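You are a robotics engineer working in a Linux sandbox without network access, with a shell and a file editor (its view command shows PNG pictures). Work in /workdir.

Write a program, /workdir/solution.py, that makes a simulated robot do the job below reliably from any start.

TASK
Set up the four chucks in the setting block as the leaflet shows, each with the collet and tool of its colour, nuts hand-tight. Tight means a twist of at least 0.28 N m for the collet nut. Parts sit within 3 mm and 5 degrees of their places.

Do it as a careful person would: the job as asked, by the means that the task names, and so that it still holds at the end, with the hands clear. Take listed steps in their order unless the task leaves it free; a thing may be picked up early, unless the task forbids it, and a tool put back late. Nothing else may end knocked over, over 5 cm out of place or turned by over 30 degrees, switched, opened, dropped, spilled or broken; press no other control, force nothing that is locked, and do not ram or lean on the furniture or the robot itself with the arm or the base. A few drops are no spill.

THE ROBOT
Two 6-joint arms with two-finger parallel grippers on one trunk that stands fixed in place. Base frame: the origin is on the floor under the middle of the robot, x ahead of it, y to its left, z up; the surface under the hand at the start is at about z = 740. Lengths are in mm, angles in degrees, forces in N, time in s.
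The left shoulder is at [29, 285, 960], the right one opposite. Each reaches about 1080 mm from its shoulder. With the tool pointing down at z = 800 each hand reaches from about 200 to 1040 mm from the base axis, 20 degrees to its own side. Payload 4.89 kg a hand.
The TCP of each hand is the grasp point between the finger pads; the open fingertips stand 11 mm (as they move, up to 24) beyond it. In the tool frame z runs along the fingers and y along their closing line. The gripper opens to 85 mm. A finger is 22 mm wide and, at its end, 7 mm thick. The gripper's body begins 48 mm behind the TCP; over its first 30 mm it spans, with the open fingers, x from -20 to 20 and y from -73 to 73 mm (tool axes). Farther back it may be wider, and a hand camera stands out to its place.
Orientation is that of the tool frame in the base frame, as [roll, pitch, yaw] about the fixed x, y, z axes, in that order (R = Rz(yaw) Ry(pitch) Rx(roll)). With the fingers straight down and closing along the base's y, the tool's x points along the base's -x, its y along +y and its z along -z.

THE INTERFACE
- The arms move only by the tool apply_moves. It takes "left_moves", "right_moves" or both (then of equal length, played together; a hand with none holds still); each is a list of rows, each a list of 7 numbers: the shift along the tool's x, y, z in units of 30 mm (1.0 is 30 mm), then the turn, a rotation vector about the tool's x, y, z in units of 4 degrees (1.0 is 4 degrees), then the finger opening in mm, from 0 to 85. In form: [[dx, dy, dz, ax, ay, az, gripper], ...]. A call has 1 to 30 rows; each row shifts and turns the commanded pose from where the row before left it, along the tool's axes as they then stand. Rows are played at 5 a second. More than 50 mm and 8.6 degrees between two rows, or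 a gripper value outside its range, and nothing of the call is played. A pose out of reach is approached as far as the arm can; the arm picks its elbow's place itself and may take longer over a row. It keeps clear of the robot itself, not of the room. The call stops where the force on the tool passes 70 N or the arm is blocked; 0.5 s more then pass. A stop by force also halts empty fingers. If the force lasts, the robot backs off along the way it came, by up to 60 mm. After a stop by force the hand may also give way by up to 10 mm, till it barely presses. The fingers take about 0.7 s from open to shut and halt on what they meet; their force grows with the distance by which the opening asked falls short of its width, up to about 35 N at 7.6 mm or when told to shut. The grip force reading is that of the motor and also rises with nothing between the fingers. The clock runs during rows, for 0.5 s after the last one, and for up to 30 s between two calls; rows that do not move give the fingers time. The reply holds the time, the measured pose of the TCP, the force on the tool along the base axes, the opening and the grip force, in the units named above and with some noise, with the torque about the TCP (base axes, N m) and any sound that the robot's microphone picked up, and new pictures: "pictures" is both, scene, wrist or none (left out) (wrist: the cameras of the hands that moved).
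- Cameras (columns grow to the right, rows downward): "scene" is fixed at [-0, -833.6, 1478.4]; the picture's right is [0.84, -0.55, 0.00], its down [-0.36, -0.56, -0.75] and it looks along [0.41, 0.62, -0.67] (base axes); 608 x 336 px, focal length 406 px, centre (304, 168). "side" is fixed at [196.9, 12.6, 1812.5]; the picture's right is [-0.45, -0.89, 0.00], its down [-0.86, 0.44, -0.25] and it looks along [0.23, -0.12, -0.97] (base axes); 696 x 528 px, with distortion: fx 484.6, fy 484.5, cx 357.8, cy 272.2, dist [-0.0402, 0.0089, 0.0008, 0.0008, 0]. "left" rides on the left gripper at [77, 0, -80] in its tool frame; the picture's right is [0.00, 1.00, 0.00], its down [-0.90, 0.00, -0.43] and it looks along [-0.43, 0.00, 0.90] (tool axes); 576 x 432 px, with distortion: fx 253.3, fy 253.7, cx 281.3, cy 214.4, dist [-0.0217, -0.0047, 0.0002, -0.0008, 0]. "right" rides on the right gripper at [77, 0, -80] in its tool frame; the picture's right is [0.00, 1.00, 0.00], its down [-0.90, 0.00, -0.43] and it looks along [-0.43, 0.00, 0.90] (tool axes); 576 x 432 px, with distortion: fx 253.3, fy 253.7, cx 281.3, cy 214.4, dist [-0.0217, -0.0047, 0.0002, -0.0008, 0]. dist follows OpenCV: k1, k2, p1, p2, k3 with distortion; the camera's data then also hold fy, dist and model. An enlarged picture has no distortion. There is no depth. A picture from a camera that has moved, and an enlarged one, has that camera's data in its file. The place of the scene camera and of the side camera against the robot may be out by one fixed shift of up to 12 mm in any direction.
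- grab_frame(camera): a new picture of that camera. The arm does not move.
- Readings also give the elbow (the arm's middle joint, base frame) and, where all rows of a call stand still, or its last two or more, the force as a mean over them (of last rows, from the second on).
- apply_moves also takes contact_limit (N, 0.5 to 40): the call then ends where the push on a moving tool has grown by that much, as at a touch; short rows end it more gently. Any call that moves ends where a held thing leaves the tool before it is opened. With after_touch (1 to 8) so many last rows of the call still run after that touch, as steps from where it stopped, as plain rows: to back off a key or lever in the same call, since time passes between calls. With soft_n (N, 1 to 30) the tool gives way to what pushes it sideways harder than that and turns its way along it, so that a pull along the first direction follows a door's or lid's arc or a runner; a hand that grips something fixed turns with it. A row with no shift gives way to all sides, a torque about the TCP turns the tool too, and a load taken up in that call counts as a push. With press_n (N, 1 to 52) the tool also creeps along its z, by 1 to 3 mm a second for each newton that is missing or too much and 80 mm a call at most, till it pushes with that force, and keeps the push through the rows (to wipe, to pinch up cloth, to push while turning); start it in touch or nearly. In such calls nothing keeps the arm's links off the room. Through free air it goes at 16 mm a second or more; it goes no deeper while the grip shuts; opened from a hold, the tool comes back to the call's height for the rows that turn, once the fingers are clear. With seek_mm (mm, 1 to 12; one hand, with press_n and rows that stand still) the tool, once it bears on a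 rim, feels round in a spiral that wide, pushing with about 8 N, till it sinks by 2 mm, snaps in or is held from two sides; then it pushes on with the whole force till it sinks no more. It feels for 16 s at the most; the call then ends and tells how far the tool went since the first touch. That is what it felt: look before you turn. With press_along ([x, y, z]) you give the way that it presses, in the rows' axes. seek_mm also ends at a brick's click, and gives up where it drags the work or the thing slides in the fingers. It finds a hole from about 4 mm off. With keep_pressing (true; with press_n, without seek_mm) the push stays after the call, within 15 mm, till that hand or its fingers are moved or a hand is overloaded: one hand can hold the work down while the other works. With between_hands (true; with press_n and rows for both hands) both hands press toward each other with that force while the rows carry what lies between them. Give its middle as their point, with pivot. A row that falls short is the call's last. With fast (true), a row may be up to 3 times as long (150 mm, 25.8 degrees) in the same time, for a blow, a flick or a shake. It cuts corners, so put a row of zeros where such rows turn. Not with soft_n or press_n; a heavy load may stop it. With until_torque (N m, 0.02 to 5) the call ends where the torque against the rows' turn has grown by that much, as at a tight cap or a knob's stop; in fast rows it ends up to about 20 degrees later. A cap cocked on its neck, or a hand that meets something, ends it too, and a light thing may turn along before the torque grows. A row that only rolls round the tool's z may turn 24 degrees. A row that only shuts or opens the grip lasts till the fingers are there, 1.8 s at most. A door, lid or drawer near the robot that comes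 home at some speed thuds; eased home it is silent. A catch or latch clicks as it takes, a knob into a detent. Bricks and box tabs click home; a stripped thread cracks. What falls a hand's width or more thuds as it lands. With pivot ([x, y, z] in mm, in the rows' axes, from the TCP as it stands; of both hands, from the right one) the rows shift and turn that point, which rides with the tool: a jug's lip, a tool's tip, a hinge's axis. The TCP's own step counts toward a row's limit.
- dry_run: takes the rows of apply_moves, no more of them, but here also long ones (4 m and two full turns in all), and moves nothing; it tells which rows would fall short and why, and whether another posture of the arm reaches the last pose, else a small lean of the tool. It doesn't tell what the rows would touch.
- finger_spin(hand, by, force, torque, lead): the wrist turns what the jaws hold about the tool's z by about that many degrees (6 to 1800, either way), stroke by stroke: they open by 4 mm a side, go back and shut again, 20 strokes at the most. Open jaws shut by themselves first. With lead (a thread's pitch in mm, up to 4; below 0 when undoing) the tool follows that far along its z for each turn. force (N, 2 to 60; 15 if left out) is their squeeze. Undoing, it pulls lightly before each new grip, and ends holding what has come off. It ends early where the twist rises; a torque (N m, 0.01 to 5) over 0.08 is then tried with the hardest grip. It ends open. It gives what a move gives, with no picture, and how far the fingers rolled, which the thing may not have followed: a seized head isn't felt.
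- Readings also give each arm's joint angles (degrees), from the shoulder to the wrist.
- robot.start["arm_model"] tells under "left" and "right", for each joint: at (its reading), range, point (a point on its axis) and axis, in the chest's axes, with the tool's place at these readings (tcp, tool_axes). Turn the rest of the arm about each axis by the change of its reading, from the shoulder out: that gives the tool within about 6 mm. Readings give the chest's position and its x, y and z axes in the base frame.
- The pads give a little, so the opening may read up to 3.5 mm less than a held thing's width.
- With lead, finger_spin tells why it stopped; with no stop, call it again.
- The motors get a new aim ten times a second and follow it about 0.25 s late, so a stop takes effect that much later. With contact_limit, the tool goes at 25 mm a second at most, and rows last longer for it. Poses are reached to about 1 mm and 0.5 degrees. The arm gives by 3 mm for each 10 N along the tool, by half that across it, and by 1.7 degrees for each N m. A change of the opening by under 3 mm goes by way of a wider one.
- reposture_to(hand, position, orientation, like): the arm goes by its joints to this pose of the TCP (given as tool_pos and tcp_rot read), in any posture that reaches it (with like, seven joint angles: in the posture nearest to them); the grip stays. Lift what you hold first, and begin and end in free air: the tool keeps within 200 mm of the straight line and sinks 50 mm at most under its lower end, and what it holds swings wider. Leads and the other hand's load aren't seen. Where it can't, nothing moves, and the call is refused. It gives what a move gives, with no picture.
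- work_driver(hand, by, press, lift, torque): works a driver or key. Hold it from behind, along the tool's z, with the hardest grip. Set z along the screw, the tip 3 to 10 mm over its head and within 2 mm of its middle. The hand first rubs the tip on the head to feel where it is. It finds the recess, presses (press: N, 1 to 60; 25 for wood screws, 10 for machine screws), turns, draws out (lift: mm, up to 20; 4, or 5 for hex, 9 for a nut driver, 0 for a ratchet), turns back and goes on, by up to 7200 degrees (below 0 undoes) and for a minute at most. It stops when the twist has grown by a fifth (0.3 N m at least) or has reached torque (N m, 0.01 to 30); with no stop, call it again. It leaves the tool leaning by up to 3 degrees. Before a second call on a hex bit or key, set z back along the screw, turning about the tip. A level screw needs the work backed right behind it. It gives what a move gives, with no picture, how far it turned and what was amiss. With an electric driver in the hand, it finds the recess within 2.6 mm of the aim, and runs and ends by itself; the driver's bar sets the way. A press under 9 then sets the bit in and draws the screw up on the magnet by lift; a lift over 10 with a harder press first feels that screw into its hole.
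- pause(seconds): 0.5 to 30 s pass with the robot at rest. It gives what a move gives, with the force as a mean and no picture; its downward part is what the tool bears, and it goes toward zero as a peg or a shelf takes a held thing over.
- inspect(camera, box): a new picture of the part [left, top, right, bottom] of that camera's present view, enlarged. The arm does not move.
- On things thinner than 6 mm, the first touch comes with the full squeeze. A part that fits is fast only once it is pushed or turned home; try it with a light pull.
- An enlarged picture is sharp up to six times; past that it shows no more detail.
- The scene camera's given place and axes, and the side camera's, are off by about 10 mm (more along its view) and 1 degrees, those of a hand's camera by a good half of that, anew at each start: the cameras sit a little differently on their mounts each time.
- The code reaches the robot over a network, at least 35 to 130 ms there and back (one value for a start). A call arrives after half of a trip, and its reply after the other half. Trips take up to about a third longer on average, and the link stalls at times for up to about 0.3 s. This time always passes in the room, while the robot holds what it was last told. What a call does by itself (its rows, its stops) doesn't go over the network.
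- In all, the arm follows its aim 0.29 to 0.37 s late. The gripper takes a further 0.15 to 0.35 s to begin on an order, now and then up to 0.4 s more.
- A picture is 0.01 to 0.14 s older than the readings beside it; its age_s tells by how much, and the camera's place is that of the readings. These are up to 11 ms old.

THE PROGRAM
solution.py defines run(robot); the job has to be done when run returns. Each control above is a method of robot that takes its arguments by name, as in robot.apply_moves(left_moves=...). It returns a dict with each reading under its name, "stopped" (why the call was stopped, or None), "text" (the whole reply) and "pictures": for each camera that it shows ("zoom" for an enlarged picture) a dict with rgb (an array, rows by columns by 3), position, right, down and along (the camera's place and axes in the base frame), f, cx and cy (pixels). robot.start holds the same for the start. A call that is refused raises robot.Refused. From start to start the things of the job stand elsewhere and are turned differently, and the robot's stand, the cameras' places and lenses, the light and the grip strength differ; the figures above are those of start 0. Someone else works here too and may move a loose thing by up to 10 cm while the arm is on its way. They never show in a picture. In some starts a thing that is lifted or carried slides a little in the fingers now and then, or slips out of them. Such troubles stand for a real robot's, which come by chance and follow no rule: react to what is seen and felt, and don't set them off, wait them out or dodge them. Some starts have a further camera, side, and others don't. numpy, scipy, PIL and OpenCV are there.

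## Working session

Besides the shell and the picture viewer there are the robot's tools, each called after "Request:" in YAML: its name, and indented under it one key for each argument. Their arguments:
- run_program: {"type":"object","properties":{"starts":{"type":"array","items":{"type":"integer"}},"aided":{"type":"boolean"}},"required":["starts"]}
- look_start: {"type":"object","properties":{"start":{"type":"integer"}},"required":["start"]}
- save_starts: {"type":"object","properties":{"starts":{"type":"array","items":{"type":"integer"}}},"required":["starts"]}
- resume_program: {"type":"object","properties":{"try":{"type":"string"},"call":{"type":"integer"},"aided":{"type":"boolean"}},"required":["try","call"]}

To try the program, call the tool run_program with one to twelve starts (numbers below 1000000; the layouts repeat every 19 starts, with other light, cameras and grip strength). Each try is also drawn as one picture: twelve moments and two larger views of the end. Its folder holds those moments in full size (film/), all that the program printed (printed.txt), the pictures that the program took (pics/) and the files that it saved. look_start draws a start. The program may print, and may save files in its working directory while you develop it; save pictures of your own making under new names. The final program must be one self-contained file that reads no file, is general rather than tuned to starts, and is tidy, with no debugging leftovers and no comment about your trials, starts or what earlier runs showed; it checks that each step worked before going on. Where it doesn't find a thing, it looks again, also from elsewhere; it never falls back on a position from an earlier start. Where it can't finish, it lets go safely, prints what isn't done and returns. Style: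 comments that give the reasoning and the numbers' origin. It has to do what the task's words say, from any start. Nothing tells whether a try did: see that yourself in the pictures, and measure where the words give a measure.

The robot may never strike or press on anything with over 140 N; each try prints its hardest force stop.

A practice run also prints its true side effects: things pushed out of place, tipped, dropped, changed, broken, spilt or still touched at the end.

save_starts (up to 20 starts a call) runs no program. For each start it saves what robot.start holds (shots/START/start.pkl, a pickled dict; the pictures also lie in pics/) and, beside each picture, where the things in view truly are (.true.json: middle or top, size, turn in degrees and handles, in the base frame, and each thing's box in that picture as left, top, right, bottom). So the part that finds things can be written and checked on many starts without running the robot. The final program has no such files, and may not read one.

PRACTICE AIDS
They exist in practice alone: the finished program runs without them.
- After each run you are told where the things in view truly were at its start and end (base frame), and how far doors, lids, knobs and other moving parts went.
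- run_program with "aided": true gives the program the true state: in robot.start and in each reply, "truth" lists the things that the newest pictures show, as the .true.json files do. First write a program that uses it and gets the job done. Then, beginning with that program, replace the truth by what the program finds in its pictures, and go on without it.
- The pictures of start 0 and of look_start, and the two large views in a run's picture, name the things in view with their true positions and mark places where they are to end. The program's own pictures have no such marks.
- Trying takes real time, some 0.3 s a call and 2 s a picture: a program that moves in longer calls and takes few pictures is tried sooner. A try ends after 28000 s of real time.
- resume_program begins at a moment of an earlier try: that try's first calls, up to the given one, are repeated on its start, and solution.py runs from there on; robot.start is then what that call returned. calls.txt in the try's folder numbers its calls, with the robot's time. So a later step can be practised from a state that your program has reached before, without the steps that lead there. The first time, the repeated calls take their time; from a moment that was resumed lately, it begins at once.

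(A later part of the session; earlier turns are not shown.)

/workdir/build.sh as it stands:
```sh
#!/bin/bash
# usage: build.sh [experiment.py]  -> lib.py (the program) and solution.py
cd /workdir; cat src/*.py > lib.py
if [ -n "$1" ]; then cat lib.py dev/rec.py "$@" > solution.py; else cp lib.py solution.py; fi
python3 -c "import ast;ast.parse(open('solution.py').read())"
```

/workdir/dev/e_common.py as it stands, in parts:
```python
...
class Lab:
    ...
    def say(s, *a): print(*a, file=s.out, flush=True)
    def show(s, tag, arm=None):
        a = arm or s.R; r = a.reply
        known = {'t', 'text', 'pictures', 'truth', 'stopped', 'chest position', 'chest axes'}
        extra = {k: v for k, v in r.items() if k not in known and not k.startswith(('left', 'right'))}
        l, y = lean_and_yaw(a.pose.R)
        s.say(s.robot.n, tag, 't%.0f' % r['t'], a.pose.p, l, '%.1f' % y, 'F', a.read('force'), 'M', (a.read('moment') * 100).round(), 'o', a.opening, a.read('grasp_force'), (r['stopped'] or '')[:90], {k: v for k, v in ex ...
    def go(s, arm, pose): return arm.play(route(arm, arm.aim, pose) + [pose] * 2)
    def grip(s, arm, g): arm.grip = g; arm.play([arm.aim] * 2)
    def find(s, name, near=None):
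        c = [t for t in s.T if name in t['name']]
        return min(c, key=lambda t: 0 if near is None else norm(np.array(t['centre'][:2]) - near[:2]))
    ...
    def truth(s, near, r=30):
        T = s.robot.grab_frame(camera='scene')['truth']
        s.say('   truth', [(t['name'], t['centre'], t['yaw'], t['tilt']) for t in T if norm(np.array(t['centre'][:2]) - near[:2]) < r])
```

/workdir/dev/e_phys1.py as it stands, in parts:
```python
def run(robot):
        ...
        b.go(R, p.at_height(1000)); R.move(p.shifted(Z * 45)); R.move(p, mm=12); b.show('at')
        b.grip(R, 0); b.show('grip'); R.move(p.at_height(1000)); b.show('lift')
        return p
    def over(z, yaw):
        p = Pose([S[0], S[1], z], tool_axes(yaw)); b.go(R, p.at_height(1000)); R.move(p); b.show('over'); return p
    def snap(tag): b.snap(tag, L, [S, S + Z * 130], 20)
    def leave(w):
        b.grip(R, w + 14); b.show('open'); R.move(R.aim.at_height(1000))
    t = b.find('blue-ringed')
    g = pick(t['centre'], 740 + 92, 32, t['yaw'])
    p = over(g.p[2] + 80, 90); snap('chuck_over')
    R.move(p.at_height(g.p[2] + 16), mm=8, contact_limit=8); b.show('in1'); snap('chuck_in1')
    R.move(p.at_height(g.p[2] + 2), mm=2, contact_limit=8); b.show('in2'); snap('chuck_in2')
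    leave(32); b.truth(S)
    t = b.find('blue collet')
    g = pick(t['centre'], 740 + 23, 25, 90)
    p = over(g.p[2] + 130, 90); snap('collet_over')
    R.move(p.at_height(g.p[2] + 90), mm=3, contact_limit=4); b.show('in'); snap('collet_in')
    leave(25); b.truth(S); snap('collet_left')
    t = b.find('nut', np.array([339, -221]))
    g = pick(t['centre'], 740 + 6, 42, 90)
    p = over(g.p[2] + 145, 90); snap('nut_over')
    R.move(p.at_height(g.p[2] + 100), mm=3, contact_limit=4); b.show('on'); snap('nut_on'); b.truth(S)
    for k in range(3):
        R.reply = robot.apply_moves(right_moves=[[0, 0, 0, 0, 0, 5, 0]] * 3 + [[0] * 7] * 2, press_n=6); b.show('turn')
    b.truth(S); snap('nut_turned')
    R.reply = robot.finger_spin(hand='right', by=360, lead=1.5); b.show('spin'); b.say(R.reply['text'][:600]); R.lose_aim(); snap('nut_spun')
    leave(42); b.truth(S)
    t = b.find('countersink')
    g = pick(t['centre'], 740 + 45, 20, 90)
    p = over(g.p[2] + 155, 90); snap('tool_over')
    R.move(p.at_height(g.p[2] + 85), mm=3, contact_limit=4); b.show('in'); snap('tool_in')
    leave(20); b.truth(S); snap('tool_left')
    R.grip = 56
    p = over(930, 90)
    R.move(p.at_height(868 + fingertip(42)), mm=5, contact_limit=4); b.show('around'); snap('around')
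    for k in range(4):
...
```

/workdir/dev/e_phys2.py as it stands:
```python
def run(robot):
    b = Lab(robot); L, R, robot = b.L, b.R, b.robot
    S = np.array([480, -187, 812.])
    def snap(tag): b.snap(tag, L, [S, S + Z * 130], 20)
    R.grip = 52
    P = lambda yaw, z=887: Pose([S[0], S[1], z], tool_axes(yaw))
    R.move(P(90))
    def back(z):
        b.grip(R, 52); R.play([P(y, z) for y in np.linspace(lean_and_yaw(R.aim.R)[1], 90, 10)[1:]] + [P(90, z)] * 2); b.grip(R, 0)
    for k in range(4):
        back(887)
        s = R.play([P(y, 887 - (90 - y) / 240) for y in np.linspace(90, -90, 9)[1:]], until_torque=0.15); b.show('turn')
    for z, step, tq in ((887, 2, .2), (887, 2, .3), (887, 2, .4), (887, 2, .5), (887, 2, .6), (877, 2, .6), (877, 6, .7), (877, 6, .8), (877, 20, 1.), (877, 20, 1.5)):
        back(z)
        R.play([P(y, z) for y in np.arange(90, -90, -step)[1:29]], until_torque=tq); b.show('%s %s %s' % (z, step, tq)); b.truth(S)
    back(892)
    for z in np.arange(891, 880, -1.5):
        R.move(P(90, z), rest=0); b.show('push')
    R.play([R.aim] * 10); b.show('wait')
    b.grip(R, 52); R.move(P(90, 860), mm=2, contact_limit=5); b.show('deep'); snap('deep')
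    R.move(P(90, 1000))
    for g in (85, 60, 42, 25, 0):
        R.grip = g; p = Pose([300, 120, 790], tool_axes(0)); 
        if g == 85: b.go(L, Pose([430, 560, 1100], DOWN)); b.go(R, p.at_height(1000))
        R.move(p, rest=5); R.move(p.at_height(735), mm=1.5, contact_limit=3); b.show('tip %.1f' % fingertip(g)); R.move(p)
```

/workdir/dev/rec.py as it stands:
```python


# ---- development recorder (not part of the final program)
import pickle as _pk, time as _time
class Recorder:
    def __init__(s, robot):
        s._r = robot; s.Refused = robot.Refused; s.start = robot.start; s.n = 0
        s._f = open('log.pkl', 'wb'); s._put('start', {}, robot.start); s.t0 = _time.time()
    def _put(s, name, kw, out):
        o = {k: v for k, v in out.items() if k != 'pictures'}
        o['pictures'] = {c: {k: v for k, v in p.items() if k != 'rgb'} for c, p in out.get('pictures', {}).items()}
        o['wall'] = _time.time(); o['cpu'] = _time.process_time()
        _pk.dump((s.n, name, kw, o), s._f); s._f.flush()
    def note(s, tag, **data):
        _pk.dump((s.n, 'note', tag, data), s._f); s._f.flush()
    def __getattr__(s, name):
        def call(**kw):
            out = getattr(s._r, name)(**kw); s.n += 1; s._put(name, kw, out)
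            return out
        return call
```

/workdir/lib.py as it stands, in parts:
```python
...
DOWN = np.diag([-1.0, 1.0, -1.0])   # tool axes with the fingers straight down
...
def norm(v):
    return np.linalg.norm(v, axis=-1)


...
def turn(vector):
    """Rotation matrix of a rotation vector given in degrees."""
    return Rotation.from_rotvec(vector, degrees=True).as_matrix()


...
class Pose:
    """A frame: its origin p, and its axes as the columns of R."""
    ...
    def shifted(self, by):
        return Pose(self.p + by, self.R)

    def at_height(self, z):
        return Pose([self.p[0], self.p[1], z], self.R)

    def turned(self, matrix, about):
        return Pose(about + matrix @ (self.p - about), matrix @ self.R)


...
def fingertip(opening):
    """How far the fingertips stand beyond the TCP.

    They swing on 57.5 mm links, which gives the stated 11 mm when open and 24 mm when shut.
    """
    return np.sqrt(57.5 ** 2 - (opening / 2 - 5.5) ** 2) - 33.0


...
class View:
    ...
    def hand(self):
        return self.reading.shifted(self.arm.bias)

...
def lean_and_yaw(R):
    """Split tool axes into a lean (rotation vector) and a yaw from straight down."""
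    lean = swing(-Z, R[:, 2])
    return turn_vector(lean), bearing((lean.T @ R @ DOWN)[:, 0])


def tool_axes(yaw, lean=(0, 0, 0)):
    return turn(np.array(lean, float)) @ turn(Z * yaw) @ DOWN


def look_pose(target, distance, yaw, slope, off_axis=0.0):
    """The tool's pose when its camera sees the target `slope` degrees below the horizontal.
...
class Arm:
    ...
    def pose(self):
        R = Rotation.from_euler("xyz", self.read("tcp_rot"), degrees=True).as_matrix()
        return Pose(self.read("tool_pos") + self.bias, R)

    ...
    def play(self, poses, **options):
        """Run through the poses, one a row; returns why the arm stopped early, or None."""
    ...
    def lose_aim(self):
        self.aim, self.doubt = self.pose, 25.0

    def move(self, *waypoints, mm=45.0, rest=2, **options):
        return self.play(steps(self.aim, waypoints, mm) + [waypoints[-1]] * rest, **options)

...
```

```bash
cd /workdir && cat > dev/e_phys3.py <<'EOF'

def run(robot):
    b = Lab(robot); L, R, robot = b.L, b.R, b.robot
    V = int(os.getcwd().split('start')[-1]) // 19
    S = np.array([480, -187, 812.])
    b.go(L, look_pose(S + Z * 60, 520, -90, 22))
    def fine(p):
        for _ in range(3):
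            if norm(R.pose.p - p.p) < 0.3: break
            R.move(p.shifted(Z * .3), rest=0); R.move(p)
    def pick(c, tipz, w, yaw, lean=0):
        R.grip = w + 16
        p = Pose([c[0], c[1], tipz + fingertip(w)], tool_axes(yaw))
        p = p.turned(turn(p.R[:, 1] * lean), np.array([c[0], c[1], tipz + 8]))
        b.go(R, p.at_height(1000)); R.move(p.shifted(Z * 45)); R.move(p, mm=12); fine(p); b.show('at')
        b.grip(R, 0); b.show('grip'); R.move(p.at_height(1000))
        return p.shifted([-c[0], -c[1], 0])
    def over(g, dz, yaw=0, off=(0, 0)):
        p = g.turned(turn(Z * yaw), np.zeros(3)).shifted([S[0] + off[0], S[1] + off[1], dz])
        if R.aim.p[2] > 990: b.go(R, p.at_height(1000))
        else: R.move(R.aim.at_height(p.p[2]), mm=15)
        R.move(p); fine(p); b.show('over %s' % (off,)); return p
    def snap(tag): b.snap(tag, L, [S, S + Z * 130], 20)
    def leave(w):
        b.grip(R, w + 14); R.move(R.aim.at_height(1000)); b.truth(S)
    def chuck(lean=0):
        t = b.find('blue-ringed'); return pick(t['centre'], 740 + 92, 32, t['yaw'], lean), 90 - t['yaw']
    def down(p, by, lim=4, mm=4, **k): R.move(p.shifted(-Z * by), mm=mm, contact_limit=lim, **k); b.show('down')
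    def put_chuck(lean=0):
        g, y = chuck(lean); p = over(g, 80, y); down(p, 80, 8, 6); snap('chuck'); return p
    def put_collet(name='blue collet', lean=0):
        g = pick(b.find(name)['centre'], 740 + 24, 25, 0 if 'blue' in name else 90, lean); p = over(g, 125); down(p, 35); snap('collet'); leave(25)
    def nut(lean=0): return pick(b.find('nut', np.array([285, -43]))['centre'], 740 + 6, 42, 0, lean)
    def screw(n):
        P = lambda yaw, z=886: Pose([S[0], S[1], z], tool_axes(yaw))
        R.grip = 54; b.go(R, P(90, 1000)); R.move(P(90))
        for k in range(n):
            b.grip(R, 0); R.play([P(y, 886 - (90 - y) / 160) for y in np.linspace(90, -90, 9)[1:]], until_torque=0.2); b.show('turn'); b.grip(R, 54)
            R.play([P(y) for y in np.linspace(lean_and_yaw(R.aim.R)[1], 90, 10)[1:]] + [P(90)]); b.truth(S)
        R.move(P(90, 1000))
    if V == 1:
        p = put_chuck(); p = R.pose
        for dz in np.arange(1.5, 9, 1.5): R.move(p.shifted(-Z * dz), rest=0); b.show('push')
        R.play([R.aim] * 10); b.show('wait'); leave(32)
        for g in (85, 60, 42, 25, 0):
            R.grip = g; p = Pose([300, 140, 775], tool_axes(0))
            if g == 85: b.go(L, Pose([430, 560, 1100], DOWN)); b.go(R, p.at_height(1000))
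            R.move(p, rest=5); R.move(p.at_height(740), mm=1.2, contact_limit=3); b.show('tip %.1f' % fingertip(g)); R.move(p)
    if V == 2:
        g, y = chuck()
        for off, dy in (((3, 0), 0), ((0, 2), 0), ((0, 0), 3), ((0, 0), 5), ((0, 0), -7), ((0, 0), 25)):
            p = over(g, 80, y + dy, off); b.say(dy); down(p, 80, 8, 6); b.truth(S)
        for k in range(5):
            R.reply = robot.apply_moves(right_moves=[[0, 0, 0, 0, 0, .5, 0]] * 4, press_n=4, until_torque=.15); b.show('turn'); b.truth(S)
        R.lose_aim(); leave(32)
    if V == 3:
        put_chuck(); leave(32)
        g = pick(b.find('blue collet')['centre'], 740 + 24, 25, 0)
        for off in ((2, 0), (0, 3)): p = over(g, 125, 0, off); down(p, 35)
        snap('collet'); leave(25)
        g = nut()
        for off in ((0, 0), (0, 1), (0, 2), (3, 0)): p = over(g, 137, 0, off); down(p, 30); b.truth(S)
        snap('nut'); leave(42); snap('nut'); screw(3); snap('nut')
    if V == 4:
        put_chuck(); leave(32); put_collet('red collet')
        g = nut(); p = over(g, 137); down(p, 30); leave(42); screw(3)
        g = pick(b.find('stylus')['centre'], 743 + 43, 12, 90)
        for off in ((0, 0), (0, .7), (0, -1.2), (0, 1.8), (0, -2.5), (1, 0), (-1.8, 0)):
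            p = over(g, 143, 0, off); down(p, 55, 3, 3); b.truth(S)
        R.reply = robot.apply_moves(right_moves=[[0] * 7] * 2, press_n=5, seek_mm=3); b.show('seek'); R.lose_aim(); snap('tool'); leave(12)
        R.grip = 52; p = Pose([S[0], S[1], 900], tool_axes(90)); R.move(p); down(p, 45, 3, 2); snap('deep')
    if V in (5, 6):
        lean = 30 if V == 5 else -45
        put_chuck(lean); leave(32); put_collet(lean=lean if V == 5 else -30)
        g = nut(lean if V == 5 else -30); p = over(g, 137); down(p, 30); snap('nut'); leave(42); screw(2)
        g = pick(b.find('countersink')['centre'], 740 + 48, 20, 90, 30); p = over(g, 148); down(p, 55, 3, 3); snap('tool'); leave(20)
EOF
./build.sh dev/e_common.py dev/e_phys3.py
```

```text
(no output)
```

Request:
run_program:
  starts: [20,39,58,77,96,115]
  aided: true

```text
start 20: the program ran to its end; ended at 76 s after 48 calls; force stops 8, the hardest at 92 N; side effects: none; picture: runs/010_start20/film.png
truly, at the start (base frame, mm): red-ringed chuck middle [425.0, 322.0, 797.0], turned 106.0 degrees; red collet middle [479.0, -281.0, 757.0], turned -10.0 degrees; red-collared touch stylus middle [390.0, -408.0, 788.0], turned -90.0 degrees; yellow-ringed chuck middle [387.0, -138.0, 797.0], turned -13.0 degrees; yellow collet middle [287.0, -127.0, 757.0], turned 166.0 degrees; yellow-collared twist drill middle [390.0, -366.0, 793.0], turned -90.0 degrees; green-ringed chuck middle [292.0, 341.0, 797.0], turned 112.0 degrees; green collet middle [228.0, -361.0, 757.0], turned 0.0 degrees; green-collared reamer middle [390.0, -282.0, 791.0], turned -90.0 degrees; blue-ringed chuck middle [361.0, -38.0, 797.0], turned -33.0 degrees; blue collet middle [404.0, -221.0, 757.0], turned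 11.0 degrees; blue-collared countersink middle [452.0, -347.0, 780.0], turned 179.0 degrees; collet nut middle [285.0, -43.0, 752.0], turned 97.0 degrees; collet nut middle [361.0, 79.0, 752.0], turned -56.0 degrees; collet nut middle [339.0, -221.0, 752.0], turned -150.0 degrees; collet nut middle [530.0, -341.0, 752.0], turned 97.0 degrees
truly, at the end (base frame, mm): red-ringed chuck middle [425.0, 322.0, 797.0], turned 106.0 degrees; red collet middle [479.0, -281.0, 757.0], turned -10.0 degrees; red-collared touch stylus middle [390.0, -408.0, 788.0], turned -90.0 degrees; yellow-ringed chuck middle [387.0, -138.0, 797.0], turned -13.0 degrees; yellow collet middle [287.0, -127.0, 757.0], turned 166.0 degrees; yellow-collared twist drill middle [390.0, -366.0, 793.0], turned -90.0 degrees; green-ringed chuck middle [292.0, 341.0, 797.0], turned 112.0 degrees; green collet middle [228.0, -361.0, 757.0], turned 0.0 degrees; green-collared reamer middle [390.0, -282.0, 791.0], turned -90.0 degrees; blue-ringed chuck middle [480.0, -187.0, 803.0], turned 90.0 degrees; blue collet middle [404.0, -221.0, 757.0], turned 11.0 degrees; blue-collared countersink middle [452.0, -347.0, 780.0], turned 179.0 degrees; collet nut middle [285.0, -43.0, 752.0], turned 97.0 degrees; collet nut middle [361.0, 79.0, 752.0], turned -56.0 degrees; collet nut middle [339.0, -221.0, 752.0], turned -150.0 degrees; collet nut middle [530.0, -341.0, 752.0], turned 97.0 degrees

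start 39: the program ran to its end; ended at 110 s after 81 calls; force stops 0; side effects: none; picture: runs/010_start39/film.png
truly, at the start (base frame, mm): red-ringed chuck middle [425.0, 322.0, 797.0], turned 106.0 degrees; red collet middle [479.0, -281.0, 757.0], turned -10.0 degrees; red-collared touch stylus middle [390.0, -408.0, 788.0], turned -90.0 degrees; yellow-ringed chuck middle [387.0, -138.0, 797.0], turned -13.0 degrees; yellow collet middle [287.0, -127.0, 757.0], turned 166.0 degrees; yellow-collared twist drill middle [390.0, -366.0, 793.0], turned -90.0 degrees; green-ringed chuck middle [292.0, 341.0, 797.0], turned 112.0 degrees; green collet middle [228.0, -361.0, 757.0], turned 0.0 degrees; green-collared reamer middle [390.0, -282.0, 791.0], turned -90.0 degrees; blue-ringed chuck middle [361.0, -38.0, 797.0], turned -33.0 degrees; blue collet middle [404.0, -221.0, 757.0], turned 11.0 degrees; blue-collared countersink middle [452.0, -347.0, 780.0], turned 179.0 degrees; collet nut middle [285.0, -43.0, 752.0], turned 97.0 degrees; collet nut middle [361.0, 79.0, 752.0], turned -56.0 degrees; collet nut middle [339.0, -221.0, 752.0], turned -150.0 degrees; collet nut middle [530.0, -341.0, 752.0], turned 97.0 degrees
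truly, at the end (base frame, mm): red-ringed chuck middle [425.0, 322.0, 797.0], turned 106.0 degrees; red collet middle [479.0, -281.0, 757.0], turned -10.0 degrees; red-collared touch stylus middle [390.0, -408.0, 788.0], turned -90.0 degrees; yellow-ringed chuck middle [387.0, -138.0, 797.0], turned -13.0 degrees; yellow collet middle [287.0, -127.0, 757.0], turned 166.0 degrees; yellow-collared twist drill middle [390.0, -366.0, 793.0], turned -90.0 degrees; green-ringed chuck middle [292.0, 341.0, 797.0], turned 112.0 degrees; green collet middle [228.0, -361.0, 757.0], turned 0.0 degrees; green-collared reamer middle [390.0, -282.0, 791.0], turned -90.0 degrees; blue-ringed chuck middle [481.0, -186.0, 809.0], turned 71.0 degrees; blue collet middle [404.0, -221.0, 757.0], turned 11.0 degrees; blue-collared countersink middle [452.0, -347.0, 780.0], turned 179.0 degrees; collet nut middle [285.0, -43.0, 752.0], turned 97.0 degrees; collet nut middle [361.0, 79.0, 752.0], turned -56.0 degrees; collet nut middle [339.0, -221.0, 752.0], turned -150.0 degrees; collet nut middle [530.0, -341.0, 752.0], turned 97.0 degrees

start 58: the program ran to its end; ended at 169 s after 113 calls; force stops 0; side effects: none; picture: runs/010_start58/film.png
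truly, at the start (base frame, mm): red-ringed chuck middle [425.0, 322.0, 797.0], turned 106.0 degrees; red collet middle [479.0, -281.0, 757.0], turned -10.0 degrees; red-collared touch stylus middle [390.0, -408.0, 788.0], turned -90.0 degrees; yellow-ringed chuck middle [387.0, -138.0, 797.0], turned -13.0 degrees; yellow collet middle [287.0, -127.0, 757.0], turned 166.0 degrees; yellow-collared twist drill middle [390.0, -366.0, 793.0], turned -90.0 degrees; green-ringed chuck middle [292.0, 341.0, 797.0], turned 112.0 degrees; green collet middle [228.0, -361.0, 757.0], turned 0.0 degrees; green-collared reamer middle [390.0, -282.0, 791.0], turned -90.0 degrees; blue-ringed chuck middle [361.0, -38.0, 797.0], turned -33.0 degrees; blue collet middle [404.0, -221.0, 757.0], turned 11.0 degrees; blue-collared countersink middle [452.0, -347.0, 780.0], turned 179.0 degrees; collet nut middle [285.0, -43.0, 752.0], turned 97.0 degrees; collet nut middle [361.0, 79.0, 752.0], turned -56.0 degrees; collet nut middle [339.0, -221.0, 752.0], turned -150.0 degrees; collet nut middle [530.0, -341.0, 752.0], turned 97.0 degrees
truly, at the end (base frame, mm): red-ringed chuck middle [425.0, 322.0, 797.0], turned 106.0 degrees; red collet middle [479.0, -281.0, 757.0], turned -10.0 degrees; red-collared touch stylus middle [390.0, -408.0, 788.0], turned -90.0 degrees; yellow-ringed chuck middle [387.0, -138.0, 797.0], turned -13.0 degrees; yellow collet middle [287.0, -127.0, 757.0], turned 166.0 degrees; yellow-collared twist drill middle [390.0, -366.0, 793.0], turned -90.0 degrees; green-ringed chuck middle [292.0, 341.0, 797.0], turned 112.0 degrees; green collet middle [228.0, -361.0, 757.0], turned 0.0 degrees; green-collared reamer middle [390.0, -282.0, 791.0],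 turned -90.0 degrees; blue-ringed chuck middle [480.0, -187.0, 803.0], turned 89.0 degrees; blue collet middle [480.0, -188.0, 854.0], turned 19.0 degrees; blue-collared countersink middle [452.0, -347.0, 780.0], turned 179.0 degrees; collet nut middle [480.0, -187.0, 866.0], turned -76.0 degrees; collet nut middle [361.0, 79.0, 752.0], turned -56.0 degrees; collet nut middle [339.0, -221.0, 752.0], turned -150.0 degrees; collet nut middle [530.0, -341.0, 752.0], turned 97.0 degrees

start 77: the program ran to its end; ended at 251 s after 179 calls; force stops 0; side effects: th tool0 is still touched; picture: runs/010_start77/film.png
truly, at the start (base frame, mm): red-ringed chuck middle [425.0, 322.0, 797.0], turned 106.0 degrees; red collet middle [479.0, -281.0, 757.0], turned -10.0 degrees; red-collared touch stylus middle [390.0, -408.0, 788.0], turned -90.0 degrees; yellow-ringed chuck middle [387.0, -138.0, 797.0], turned -13.0 degrees; yellow collet middle [287.0, -127.0, 757.0], turned 166.0 degrees; yellow-collared twist drill middle [390.0, -366.0, 793.0], turned -90.0 degrees; green-ringed chuck middle [292.0, 341.0, 797.0], turned 112.0 degrees; green collet middle [228.0, -361.0, 757.0], turned 0.0 degrees; green-collared reamer middle [390.0, -282.0, 791.0], turned -90.0 degrees; blue-ringed chuck middle [361.0, -38.0, 797.0], turned -33.0 degrees; blue collet middle [404.0, -221.0, 757.0], turned 11.0 degrees; blue-collared countersink middle [452.0, -347.0, 780.0], turned 179.0 degrees; collet nut middle [285.0, -43.0, 752.0], turned 97.0 degrees; collet nut middle [361.0, 79.0, 752.0], turned -56.0 degrees; collet nut middle [339.0, -221.0, 752.0], turned -150.0 degrees; collet nut middle [530.0, -341.0, 752.0], turned 97.0 degrees
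truly, at the end (base frame, mm): red-ringed chuck middle [425.0, 322.0, 797.0], turned 106.0 degrees; red collet middle [480.0, -188.0, 854.0], turned 163.0 degrees; red-collared touch stylus middle [480.0, -187.0, 882.0], turned -90.0 degrees; yellow-ringed chuck middle [387.0, -138.0, 797.0], turned -13.0 degrees; yellow collet middle [287.0, -127.0, 757.0], turned 166.0 degrees; yellow-collared twist drill middle [390.0, -366.0, 793.0], turned -90.0 degrees; green-ringed chuck middle [292.0, 341.0, 797.0], turned 112.0 degrees; green collet middle [228.0, -361.0, 757.0], turned 0.0 degrees; green-collared reamer middle [390.0, -282.0, 791.0], turned -90.0 degrees; blue-ringed chuck middle [480.0, -188.0, 803.0], turned 90.0 degrees; blue collet middle [404.0, -221.0, 757.0], turned 11.0 degrees; blue-collared countersink middle [452.0, -347.0, 780.0], turned 179.0 degrees; collet nut middle [280.0, -33.0, 752.0], turned 113.0 degrees; collet nut middle [361.0, 79.0, 752.0], turned -56.0 degrees; collet nut middle [339.0, -221.0, 752.0], turned -150.0 degrees; collet nut middle [530.0, -341.0, 752.0], turned 97.0 degrees

start 96: the program ran to its end; ended at 164 s after 110 calls; force stops 1, the hardest at 70 N; side effects: none; picture: runs/010_start96/film.png
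truly, at the start (base frame, mm): red-ringed chuck middle [425.0, 322.0, 797.0], turned 106.0 degrees; red collet middle [479.0, -281.0, 757.0], turned -10.0 degrees; red-collared touch stylus middle [390.0, -408.0, 788.0], turned -90.0 degrees; yellow-ringed chuck middle [387.0, -138.0, 797.0], turned -13.0 degrees; yellow collet middle [287.0, -127.0, 757.0], turned 166.0 degrees; yellow-collared twist drill middle [390.0, -366.0, 793.0], turned -90.0 degrees; green-ringed chuck middle [292.0, 341.0, 797.0], turned 112.0 degrees; green collet middle [228.0, -361.0, 757.0], turned 0.0 degrees; green-collared reamer middle [390.0, -282.0, 791.0], turned -90.0 degrees; blue-ringed chuck middle [361.0, -38.0, 797.0], turned -33.0 degrees; blue collet middle [404.0, -221.0, 757.0], turned 11.0 degrees; blue-collared countersink middle [452.0, -347.0, 780.0], turned 179.0 degrees; collet nut middle [285.0, -43.0, 752.0], turned 97.0 degrees; collet nut middle [361.0, 79.0, 752.0], turned -56.0 degrees; collet nut middle [339.0, -221.0, 752.0], turned -150.0 degrees; collet nut middle [530.0, -341.0, 752.0], turned 97.0 degrees
truly, at the end (base frame, mm): red-ringed chuck middle [425.0, 322.0, 797.0], turned 106.0 degrees; red collet middle [479.0, -281.0, 757.0], turned -10.0 degrees; red-collared touch stylus middle [390.0, -408.0, 788.0], turned -90.0 degrees; yellow-ringed chuck middle [387.0, -138.0, 797.0], turned -13.0 degrees; yellow collet middle [287.0, -127.0, 757.0], turned 166.0 degrees; yellow-collared twist drill middle [390.0, -366.0, 793.0], turned -90.0 degrees; green-ringed chuck middle [292.0, 341.0, 797.0], turned 112.0 degrees; green collet middle [228.0, -361.0, 757.0], turned 0.0 degrees; green-collared reamer middle [390.0, -282.0, 791.0],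 turned -90.0 degrees; blue-ringed chuck middle [480.0, -188.0, 803.0], turned 89.0 degrees; blue collet middle [480.0, -188.0, 854.0], turned 6.0 degrees; blue-collared countersink middle [479.0, -201.0, 906.0], turned -173.0 degrees; collet nut middle [480.0, -188.0, 867.0], turned 98.0 degrees; collet nut middle [361.0, 79.0, 752.0], turned -56.0 degrees; collet nut middle [339.0, -221.0, 752.0], turned -150.0 degrees; collet nut middle [530.0, -341.0, 752.0], turned 97.0 degrees

start 115: the program ran to its end; ended at 174 s after 110 calls; force stops 0; side effects: none; picture: runs/010_start115/film.png
truly, at the start (base frame, mm): red-ringed chuck middle [425.0, 322.0, 797.0], turned 106.0 degrees; red collet middle [479.0, -281.0, 757.0], turned -10.0 degrees; red-collared touch stylus middle [390.0, -408.0, 788.0], turned -90.0 degrees; yellow-ringed chuck middle [387.0, -138.0, 797.0], turned -13.0 degrees; yellow collet middle [287.0, -127.0, 757.0], turned 166.0 degrees; yellow-collared twist drill middle [390.0, -366.0, 793.0], turned -90.0 degrees; green-ringed chuck middle [292.0, 341.0, 797.0], turned 112.0 degrees; green collet middle [228.0, -361.0, 757.0], turned 0.0 degrees; green-collared reamer middle [390.0, -282.0, 791.0], turned -90.0 degrees; blue-ringed chuck middle [361.0, -38.0, 797.0], turned -33.0 degrees; blue collet middle [404.0, -221.0, 757.0], turned 11.0 degrees; blue-collared countersink middle [452.0, -347.0, 780.0], turned 179.0 degrees; collet nut middle [285.0, -43.0, 752.0], turned 97.0 degrees; collet nut middle [361.0, 79.0, 752.0], turned -56.0 degrees; collet nut middle [339.0, -221.0, 752.0], turned -150.0 degrees; collet nut middle [530.0, -341.0, 752.0], turned 97.0 degrees
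truly, at the end (base frame, mm): red-ringed chuck middle [425.0, 322.0, 797.0], turned 106.0 degrees; red collet middle [492.0, -286.0, 751.0], turned -107.0 degrees; red-collared touch stylus middle [390.0, -408.0, 788.0], turned -90.0 degrees; yellow-ringed chuck middle [387.0, -138.0, 797.0], turned -13.0 degrees; yellow collet middle [287.0, -127.0, 757.0], turned 166.0 degrees; yellow-collared twist drill middle [390.0, -366.0, 793.0], turned -90.0 degrees; green-ringed chuck middle [292.0, 341.0, 797.0], turned 112.0 degrees; green collet middle [228.0, -361.0, 757.0], turned 0.0 degrees; green-collared reamer middle [390.0, -282.0, 791.0], turned -90.0 degrees; blue-ringed chuck middle [501.0, -330.0, 760.0], turned 133.0 degrees; blue collet middle [480.0, -187.0, 780.0], turned 112.0 degrees; blue-collared countersink middle [480.0, -186.0, 837.0], turned -174.0 degrees; collet nut middle [477.0, -191.0, 827.0], turned 98.0 degrees; collet nut middle [361.0, 79.0, 752.0], turned -56.0 degrees; collet nut middle [339.0, -221.0, 752.0], turned -150.0 degrees; collet nut middle [539.0, -342.0, 752.0], turned 99.0 degrees
```

```bash
cd /workdir && cat > dev/o.sh <<'EOF'
#!/bin/bash
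for d in "$@"; do sed -E "s/stopped in row//; s/.right hand.: the//; s/force on the tool changed.*/touch/; s/\.0([],])/\1/g; s/-ringed|-collared//g; s/  +/ /g" $d/out.txt | cut -c1-190; done
EOF
chmod +x dev/o.sh; dev/o.sh runs/010_start{20,39,58,77} | grep -vE " at t| grip t.* o (24|42)"
```

```text
/workdir/runs/010_start20
11 grip t19 [361.4 -37.7 855.7] [-0.2 -0.2 0. ] -33.0 F [-0.9 -0.8 2.5] M [-3. 3. -1.] o 31.5 21.9 
20 over (0, 0) t34 [ 480.1 -186.7 934.7] [-0. -0.1 0. ] 89.9 F [ 0. 0.3 -2.7] M [3. 0. 0.] o 31.5 21.6 
21 down t37 [ 480.5 -185.8 867. ] [-0.1 -0.1 0. ] 89.9 F [-0.2 0.3 -3.4] M [-1. 0. -3.] o 31.5 21.6 14 touch
23 push t38 [ 480.5 -185.9 866.9] [-0.1 -0.1 0. ] 89.9 F [-0.4 -0.5 -1.6] M [-1. 1. 1.] o 31.5 22.1 
24 push t39 [ 480.3 -185.8 866.8] [-0.1 -0.3 0. ] 89.9 F [-0.1 -2. 7.6] M [-2. 1. -1.] o 31.5 21.5 
25 push t40 [ 480.4 -186. 865.7] [0.1 0. 0. ] 90.3 F [-1.4 -1.9 12.2] M [-5. 4. -3.] o 31.5 21.5 
26 push t41 [ 480.3 -186. 865.6] [-0. -0.1 0. ] 89.9 F [-2.5 -2.6 15.4] M [-9. 13. 2.] o 31.5 21.8 
27 push t42 [ 480.3 -186. 865.5] [-0.1 -0.1 0. ] 89.9 F [-3.4 -3.5 25.2] M [-9. 23. 1.] o 31.5 21.6 
28 wait t45 [ 480.5 -186.2 865.4] [0. 0. 0.] 89.9 F [-3.5 -4.1 24.3] M [-12. 26. 2.] o 31.5 21.4 
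 truth [('blue chuck', [480, -187, 803], 90, 0)]
35 tip 11.0 t60 [303.2 153.2 817.9] [ 4.3 -1.4 0. ] 0.9 F [-0.7 -0.7 1.6] M [ 4. 0. -1.] o 85.8 0.2 3 touch
38 tip 19.0 t63 [304.2 163.3 824.1] [ 9.1 -1.7 0. ] 0.8 F [-3.4 8.1 17.4] M [73. 0. 11.] o 64.9 9.3 2 touch
41 tip 22.4 t67 [305.4 161.6 825.4] [ 9. -1.8 0. ] 1.2 F [-4.3 4.1 22.6] M [86. 8. 7.] o 59.8 21.8 2 touch
44 tip 24.1 t70 [307.2 157.7 825.7] [ 7.9 -1.6 0. ] 0.6 F [ -1. -11.3 9. ] M [53. 17. -3.] o 54.5 17.9 1 touch
47 tip 24.2 t74 [302.4 151.5 797.4] [ 3.4 -0.9 0. ] 0.4 F [-2.5 4.8 8.4] M [21. -7. 8.] o 67.2 5.6 3 touch
/workdir/runs/010_start39
11 grip t18 [360.8 -37.2 856.4] [ 0.1 -0.3 0. ] -32.9 F [-0.4 0.8 2.1] M [ 4. -1. 1.] o 31.5 24.8 
16 over (3, 0) t28 [ 483.1 -187.1 935.3] [ 0.2 -0.1 0. ] 90.1 F [-0.6 0.1 -3.3] M [ 2. 0. -2.] o 31.5 24.9 
0
17 down t32 [ 482.2 -187.1 868.1] [0.2 0.2 0. ] 90.2 F [-2.3 0. -2.6] M [ 1. 17. 3.] o 31.5 24.7 14 touch
 truth [('blue chuck', [481, -187, 808], 90, 1)]
26 over (0, 2) t42 [ 479.6 -185.6 935.6] [ 0.2 -0.1 0. ] 90.1 F [ 0.7 -0.4 -3.2] M [0. 0. 0.] o 31.5 24.6 
0
27 down t45 [ 480.8 -185. 869.1] [-0.2 -0. 0. ] 90.1 F [ 0.5 -2.8 -2. ] M [-10. 1. 3.] o 31.5 24.7 14 touch
 truth [('blue chuck', [480, -186, 810], 90, 2)]
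36 over (0, 0) t55 [ 479.4 -187.1 935.6] [0. 0. 0.] 93.1 F [-0.6 0.1 -3.5] M [-1. 2. 3.] o 31.5 24.6 
3
37 down t59 [ 479.4 -187.3 867.1] [0. 0. 0.] 93.1 F [ 0.1 -0.6 -2.7] M [ 3. 2. -2.] o 31.5 24.3 14 touch
 truth [('blue chuck', [479, -187, 808], 91, 0)]
46 over (0, 0) t68 [ 480.7 -186.7 935.7] [-0.5 -0. 0. ] 94.8 F [ 0.7 0.9 -2.5] M [1. 1. 2.] o 31.5 25.0 
5
47 down t72 [ 480.5 -187.5 866.6] [0. 0. 0.] 94.8 F [ 0.9 0.2 -3.7] M [ 1. -1. -1.] o 31.5 24.7 14 touch
 truth [('blue chuck', [480, -187, 808], 91, 0)]
56 over (0, 0) t82 [ 480.4 -186.6 936.3] [0. 0. 0.] 83.2 F [ 0.1 0.3 -3.2] M [ 0. -6. -5.] o 31.5 24.4 
-7
57 down t86 [ 479.4 -186.4 867.5] [0. 0. 0.] 83.2 F [-0.6 -0.1 -1.5] M [-4. 3. 2.] o 31.5 25.1 14 touch
 truth [('blue chuck', [479, -186, 809], 79, 0)]
66 over (0, 0) t96 [ 480.6 -187. 935.2] [-0. 0.1 0. ] 115.1 F [ 0.8 0.6 -2.8] M [ 2. -2. 3.] o 31.5 25.3 
25
67 down t100 [ 480.8 -187.5 867.6] [-0. 0.1 0. ] 115.1 F [-0.1 0.8 -2.4] M [-1. 0. -4.] o 31.5 24.7 14 touch
 truth [('blue chuck', [480, -187, 809], 111, 0)]
69 turn t101 [ 480.9 -186.8 867.5] [-0.1 -0.1 0. ] 106.7 F [-1.7 -0.7 2.4] M [ 1. 3. -4.] o 31.5 24.8 
 truth [('blue chuck', [481, -186, 809], 102, 0)]
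71 turn t103 [ 480.8 -186.8 867.5] [-0.1 -0.1 0. ] 98.7 F [-0.5 -0.3 0. ] M [-3. 2. 1.] o 31.5 25.1 
 truth [('blue chuck', [480, -186, 809], 94, 0)]
73 turn t104 [ 480.2 -186.7 867.5] [-0.1 -0. 0. ] 90.8 F [-1.3 -0.4 -0.4] M [0. 1. 2.] o 31.5 24.3 
 truth [('blue chuck', [480, -186, 809], 86, 1)]
75 turn t106 [ 480.8 -186.7 867.5] [-0.1 -0.1 0. ] 82.9 F [-0.4 0.7 0.2] M [5. 6. 3.] o 31.5 25.2 
 truth [('blue chuck', [481, -186, 809], 79, 0)]
77 turn t107 [ 480.8 -186.7 867.5] [-0.1 -0.1 0. ] 74.9 F [-1. 0.5 -0.4] M [1. 3. 4.] o 31.5 24.8 
 truth [('blue chuck', [481, -186, 809], 71, 0)]
 truth [('blue chuck', [481, -186, 809], 71, 0)]
/workdir/runs/010_start58
5 grip t12 [361.1 -37.8 855.6] [0. 0. 0.] -33.2 F [ 0.2 0.2 -0.1] M [-1. -2. -1.] o 31.7 35.4 
14 over (0, 0) t26 [ 479.9 -187.4 935.4] [-0.1 -0.3 0. ] 89.9 F [-0.7 0.5 -3.4] M [ 0. -2. -6.] o 31.7 35.8 
15 down t30 [ 480.1 -186.4 867.3] [-0.1 -0.3 0. ] 89.9 F [ 0.9 0.6 -1.7] M [-1. 2. 1.] o 31.7 35.9 14 touch
 truth [('blue chuck', [480, -187, 803], 90, 0)]
29 grip t50 [ 403.8 -220.8 787.1] [0.2 0. 0. ] 0.1 F [ 0.1 0.4 -0.5] M [-1. 3. 0.] o 25.1 35.5 
38 over (2, 0) t62 [ 481.7 -187. 912.7] [-0.1 -0. 0. ] 0.1 F [ 0. -0.5 -1.8] M [ 0. -1. -2.] o 25.1 35.9 
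39 down t64 [ 482. -187.2 892.7] [-0.1 0.1 0. ] 0.1 F [-1.7 0.1 0.8] M [-2. 2. -1.] o 25.1 35.5 8 touch
45 over (0, 3) t71 [ 480. -183.9 913.1] [-0.2 0.1 0. ] -0.2 F [ 0.3 -0.6 0.1] M [1. 3. 2.] o 25.1 36.0 
46 down t74 [ 479.9 -184.5 888.8] [-0.4 0.1 0. ] -0.2 F [-0.3 -2.5 -1.4] M [-12. 0. 2.] o 25.1 35.6 9 touch
 truth [('blue chuck', [480, -187, 803], 89, 0), ('blue collet', [480, -187, 854], 13, 0)]
60 grip t93 [284.9 -42.6 768.3] [0. 0. 0.] -0.1 F [-0.2 -1.1 -0.6] M [-1. 2. 3.] o 41.4 35.8 
69 over (0, 0) t106 [ 480.1 -186.5 905.9] [0. 0. 0.] -0.1 F [ 0.6 0.2 -1.1] M [-1. -3. -2.] o 41.4 35.5 
70 down t108 [ 479.8 -186.7 884.1] [-0. -0.1 0. ] -0.1 F [ 0.5 0.6 -0.1] M [-3. -5. -4.] o 41.4 35.5 8 touch
 truth [('blue chuck', [480, -187, 803], 89, 0), ('blue collet', [480, -187, 854], 13, 0), ('collet nut', [480, -187, 868], 98, 0)]
73 over (0, 1) t111 [ 479.9 -186.1 905.5] [0. 0. 0.] 0.4 F [-0.1 -0.2 -1.5] M [ 0. -2. -3.] o 41.4 35.4 
74 down t114 [ 480.1 -186.6 884. ] [-0.1 0. 0. ] -0.1 F [ 0.2 -0.6 0. ] M [-3. -1. -2.] o 41.4 35.8 8 touch
 truth [('blue chuck', [480, -187, 803], 90, 0), ('blue collet', [480, -187, 854], 14, 0), ('collet nut', [480, -187, 868], 98, 0)]
83 over (0, 2) t124 [ 478.9 -185.2 905.3] [0. 0. 0.] -0.1 F [ 0. -0.8 -0.9] M [0. 3. 2.] o 41.4 36.0 
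84 down t126 [ 479.5 -186.4 886.5] [-0. -0.1 0. ] -0.1 F [-0.4 -0.5 -0.8] M [ 2. -1. 5.] o 41.4 35.4 8 touch
 truth [('blue chuck', [480, -187, 803], 90, 0), ('blue collet', [480, -187, 854], 19, 0), ('collet nut', [479, -187, 872], 98, 0)]
87 over (3, 0) t128 [ 482.9 -186.9 905.3] [0. 0. 0.] -0.1 F [ 0.2 0. -0.9] M [ 2. -2. 5.] o 41.4 36.0 
88 down t130 [ 483.8 -186.7 887.1] [0. 0. 0.] -0.1 F [ 0.2 0.6 -0.5] M [-1. 4. -1.] o 41.4 34.7 7 touch
 truth [('blue chuck', [480, -187, 803], 90, 0), ('blue collet', [480, -187, 854], 19, 0), ('collet nut', [484, -187, 872], 99, 5)]
 truth [('blue chuck', [480, -187, 803], 90, 0), ('blue collet', [480, -187, 854], 19, 0), ('collet nut', [484, -187, 870], 101, 7)]
98 turn t144 [ 479.9 -188.2 886.4] [0. 0.1 0. ] -90.0 F [-3.1 -0.7 6. ] M [-1. 25. 7.] o 41.1 35.9 
 truth [('blue chuck', [480, -187, 803], 89, 0), ('blue collet', [480, -187, 854], 18, 0), ('collet nut', [480, -187, 868], -80, 0)]
103 turn t154 [ 479.9 -186.8 885.1] [-0.1 -0.1 0. ] -90.1 F [-0.4 0.3 -0.3] M [-2. 19. 4.] o 40.5 34.1 
 truth [('blue chuck', [480, -187, 803], 89, 0), ('blue collet', [480, -187, 854], 19, 0), ('collet nut', [480, -187, 867], 103, 0)]
108 turn t163 [ 480.1 -187. 885.5] [-0.1 0.1 0. ] -89.7 F [ 1.3 0.2 -0.2] M [-3. 1. 6.] o 41.0 36.4 
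 truth [('blue chuck', [480, -187, 803], 89, 0), ('blue collet', [480, -188, 854], 19, 0), ('collet nut', [480, -187, 866], -76, 0)]
/workdir/runs/010_start77
11 grip t18 [361.5 -39.3 854.8] [-0.2 -0.1 0. ] -33.3 F [-0.4 0.4 0.4] M [-2. 2. 0.] o 31.7 20.1 
20 over (0, 0) t31 [ 480. -186.7 935.5] [0. 0.1 0. ] 89.7 F [ 0. 1.2 -4.4] M [ 3. -1. 3.] o 31.7 20.0 
21 down t35 [ 480.1 -186.8 860.7] [0. 0.1 0. ] 89.7 F [-0.7 0.6 -3.5] M [ 3. -4. -1.] o 31.7 20.3 15 touch
 truth [('blue chuck', [480, -188, 803], 89, 0)]
35 grip t52 [ 478.7 -281. 788.7] [-0.2 0.1 0. ] 90.2 F [0.9 0.4 0.6] M [1. 3. 1.] o 25.3 20.2 
44 over (0, 0) t63 [ 480.6 -188.3 913.6] [-0. 0.1 0. ] 90.3 F [-0.1 0.1 -0.2] M [1. 2. 3.] o 25.3 19.6 
45 down t65 [ 480.3 -186.9 885.8] [0. 0. 0.] 90.2 F [-0.1 -0.7 0.4] M [ 0. -4. 0.] o 25.3 20.2 9 touch
 truth [('red collet', [480, -187, 854], -11, 0), ('blue chuck', [480, -188, 803], 89, 0)]
59 grip t84 [284.3 -42.9 768.2] [0. 0. 0.] -0.2 F [ 0. -0.3 0.5] M [-1. -3. -1.] o 41.7 19.7 
68 over (0, 0) t98 [ 479.3 -186.8 905.9] [0. 0. 0.] 0.3 F [-0.1 -0.4 0.5] M [0. 1. 1.] o 0.1 16.1 
69 down t99 [ 479.1 -185.7 894.8] [0. 0. 0.] -0.2 F [ 0.4 -0.5 -0.3] M [ 0. 0. -1.] o 0.1 16.4 5 touch
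 truth [('red collet', [480, -187, 854], -11, 0), ('blue chuck', [480, -188, 803], 89, 0)]
76 turn t112 [ 480.1 -187.2 885.8] [-0. 0.2 0. ] -89.8 F [ 1.3 -0.1 -0.9] M [ 0. -2. 4.] o 25.1 19.7 
 truth [('red collet', [480, -188, 854], 167, 0), ('blue chuck', [480, -187, 803], 90, 0)]
81 turn t120 [ 480.2 -187.3 886.2] [-0.2 0.1 0. ] -89.7 F [-0.3 -0.3 -0.2] M [ 1. 4. -2.] o 24.3 19.7 
 truth [('red collet', [480, -187, 854], -17, 0), ('blue chuck', [480, -187, 803], 89, 0)]
86 turn t128 [ 480.4 -187.1 886.3] [-0.1 0.2 0. ] -89.8 F [0.1 0.3 0. ] M [ 1. -1. -1.] o 24.4 19.6 
 truth [('red collet', [480, -188, 854], 163, 0), ('blue chuck', [480, -188, 803], 90, 0)]
100 grip t148 [ 389.5 -407.8 810.6] [-0.2 -0.1 0. ] 90.1 F [0. 0. 0.1] M [0. 0. 0.] o 12.2 19.6 
109 over (0, 0) t160 [ 479.1 -186.9 953. ] [-0.1 -0.1 0. ] 90.1 F [-0.1 0.3 0.2] M [-1. 3. 0.] o 12.2 19.9 
110 down t164 [ 480.1 -186.9 904.7] [-0.1 -0.1 0. ] 90.1 F [ 0.2 -0.1 0.7] M [ 3. -3. 1.] o 12.2 19.8 19 touch
 truth [('red collet', [480, -188, 854], 164, 0), ('red touch stylus', [480, -187, 882], -90, 1), ('blue chuck', [480, -188, 803], 90, 0)]
119 over (0, 0.7) t173 [ 480.1 -187.1 953.1] [0.1 0.3 0. ] 90.1 F [-0.6 0.2 0.3] M [ 2. -2. 4.] o 12.2 19.7 
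120 down t178 [ 479.6 -186. 904.6] [-0.1 -0.1 0. ] 90.1 F [-0.2 0.2 -0.3] M [-1. -2. 1.] o 12.2 20.0 19 touch
 truth [('red collet', [479, -187, 854], 164, 0), ('red touch stylus', [480, -186, 882], -90, 1), ('blue chuck', [480, -187, 803], 90, 0)]
129 over (0, -1.2) t187 [ 479.7 -188.5 953.7] [-0.1 -0.1 0. ] 90.1 F [ 0.8 -0.4 0.1] M [0. 1. 1.] o 12.2 19.4 
130 down t191 [ 480.6 -188.3 904.5] [-0.1 -0.1 0. ] 90.1 F [0.2 0.2 0.9] M [1. 1. 1.] o 12.2 19.8 19 touch
 truth [('red collet', [480, -188, 854], 165, 1), ('red touch stylus', [481, -189, 882], -90, 2), ('blue chuck', [480, -188, 803], 90, 0)]
139 over (0, 1.8) t201 [ 480.6 -185.2 953.8] [ 0. -0.2 0. ] 90.0 F [-0.1 -0.2 0.2] M [1. 3. 1.] o 12.2 20.4 
140 down t203 [ 481.2 -185.1 938.4] [ 0. -0.2 0. ] 90.0 F [0. 0. 0.8] M [1. 1. 0.] o 12.2 20.4 7 touch
 truth [('red collet', [480, -188, 854], 164, 0), ('red touch stylus', [481, -185, 916], -90, 0), ('blue chuck', [480, -188, 803], 90, 0)]
149 over (0, -2.5) t212 [ 479.6 -190.2 953.6] [ 0. -0.2 0. ] 90.0 F [ 0. -0.3 0.2] M [ 2. -1. 1.] o 12.2 19.6 
150 down t214 [ 479.4 -189.8 938.3] [ 0. -0.2 0. ] 90.0 F [-0.6 0.6 1.2] M [-1. 2. 0.] o 12.2 19.8 7 touch
 truth [('red collet', [480, -188, 854], 164, 0), ('red touch stylus', [480, -190, 916], -90, 1), ('blue chuck', [480, -188, 803], 90, 0)]
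159 over (1, 0) t223 [ 481.3 -187.1 954.1] [0.1 0.3 0. ] 90.0 F [-0.2 0.1 0.1] M [2. 1. 0.] o 12.2 19.7 
160 down t225 [ 482. -187.2 937.2] [0.1 0.3 0. ] 90.0 F [ 0. -0.3 -0.2] M [1. 5. 0.] o 12.2 19.3 8 touch
 truth [('red collet', [480, -188, 854], 164, 0), ('red touch stylus', [482, -187, 915], -90, 1), ('blue chuck', [480, -188, 803], 90, 0)]
169 over (-1.8, 0) t234 [ 479.1 -187.5 953.9] [0.1 0.3 0. ] 90.0 F [ 0.7 0.3 -0.1] M [3. 3. 0.] o 12.2 20.2 
170 down t236 [ 478.2 -187. 938. ] [-0.1 -0.1 0. ] 90.0 F [-0.1 0.1 0.6] M [0. 2. 1.] o 12.2 19.7 8 touch
 truth [('red collet', [480, -188, 854], 164, 0), ('red touch stylus', [478, -187, 916], -90, 1), ('blue chuck', [480, -188, 803], 90, 0)]
172 seek t243 [ 479.6 -187.2 903.6] [ 0. -0.3 0. ] 90.0 F [-0.1 0.2 0.7] M [0. 1. 2.] o 12.2 20.1 2 (right hand): it sank and bears again, or is held from two sides; the com {'the right tool
 truth [('red collet', [480, -188, 854], 163, 0), ('red touch stylus', [480, -187, 882], -90, 0), ('blue chuck', [480, -188, 803], 90, 0)]
178 down t251 [ 480.5 -187.5 878.7] [0. 0. 0.] 90.0 F [-0.4 -0.1 1.2] M [1. 1. 0.] o 51.8 0.1 14 touch
```

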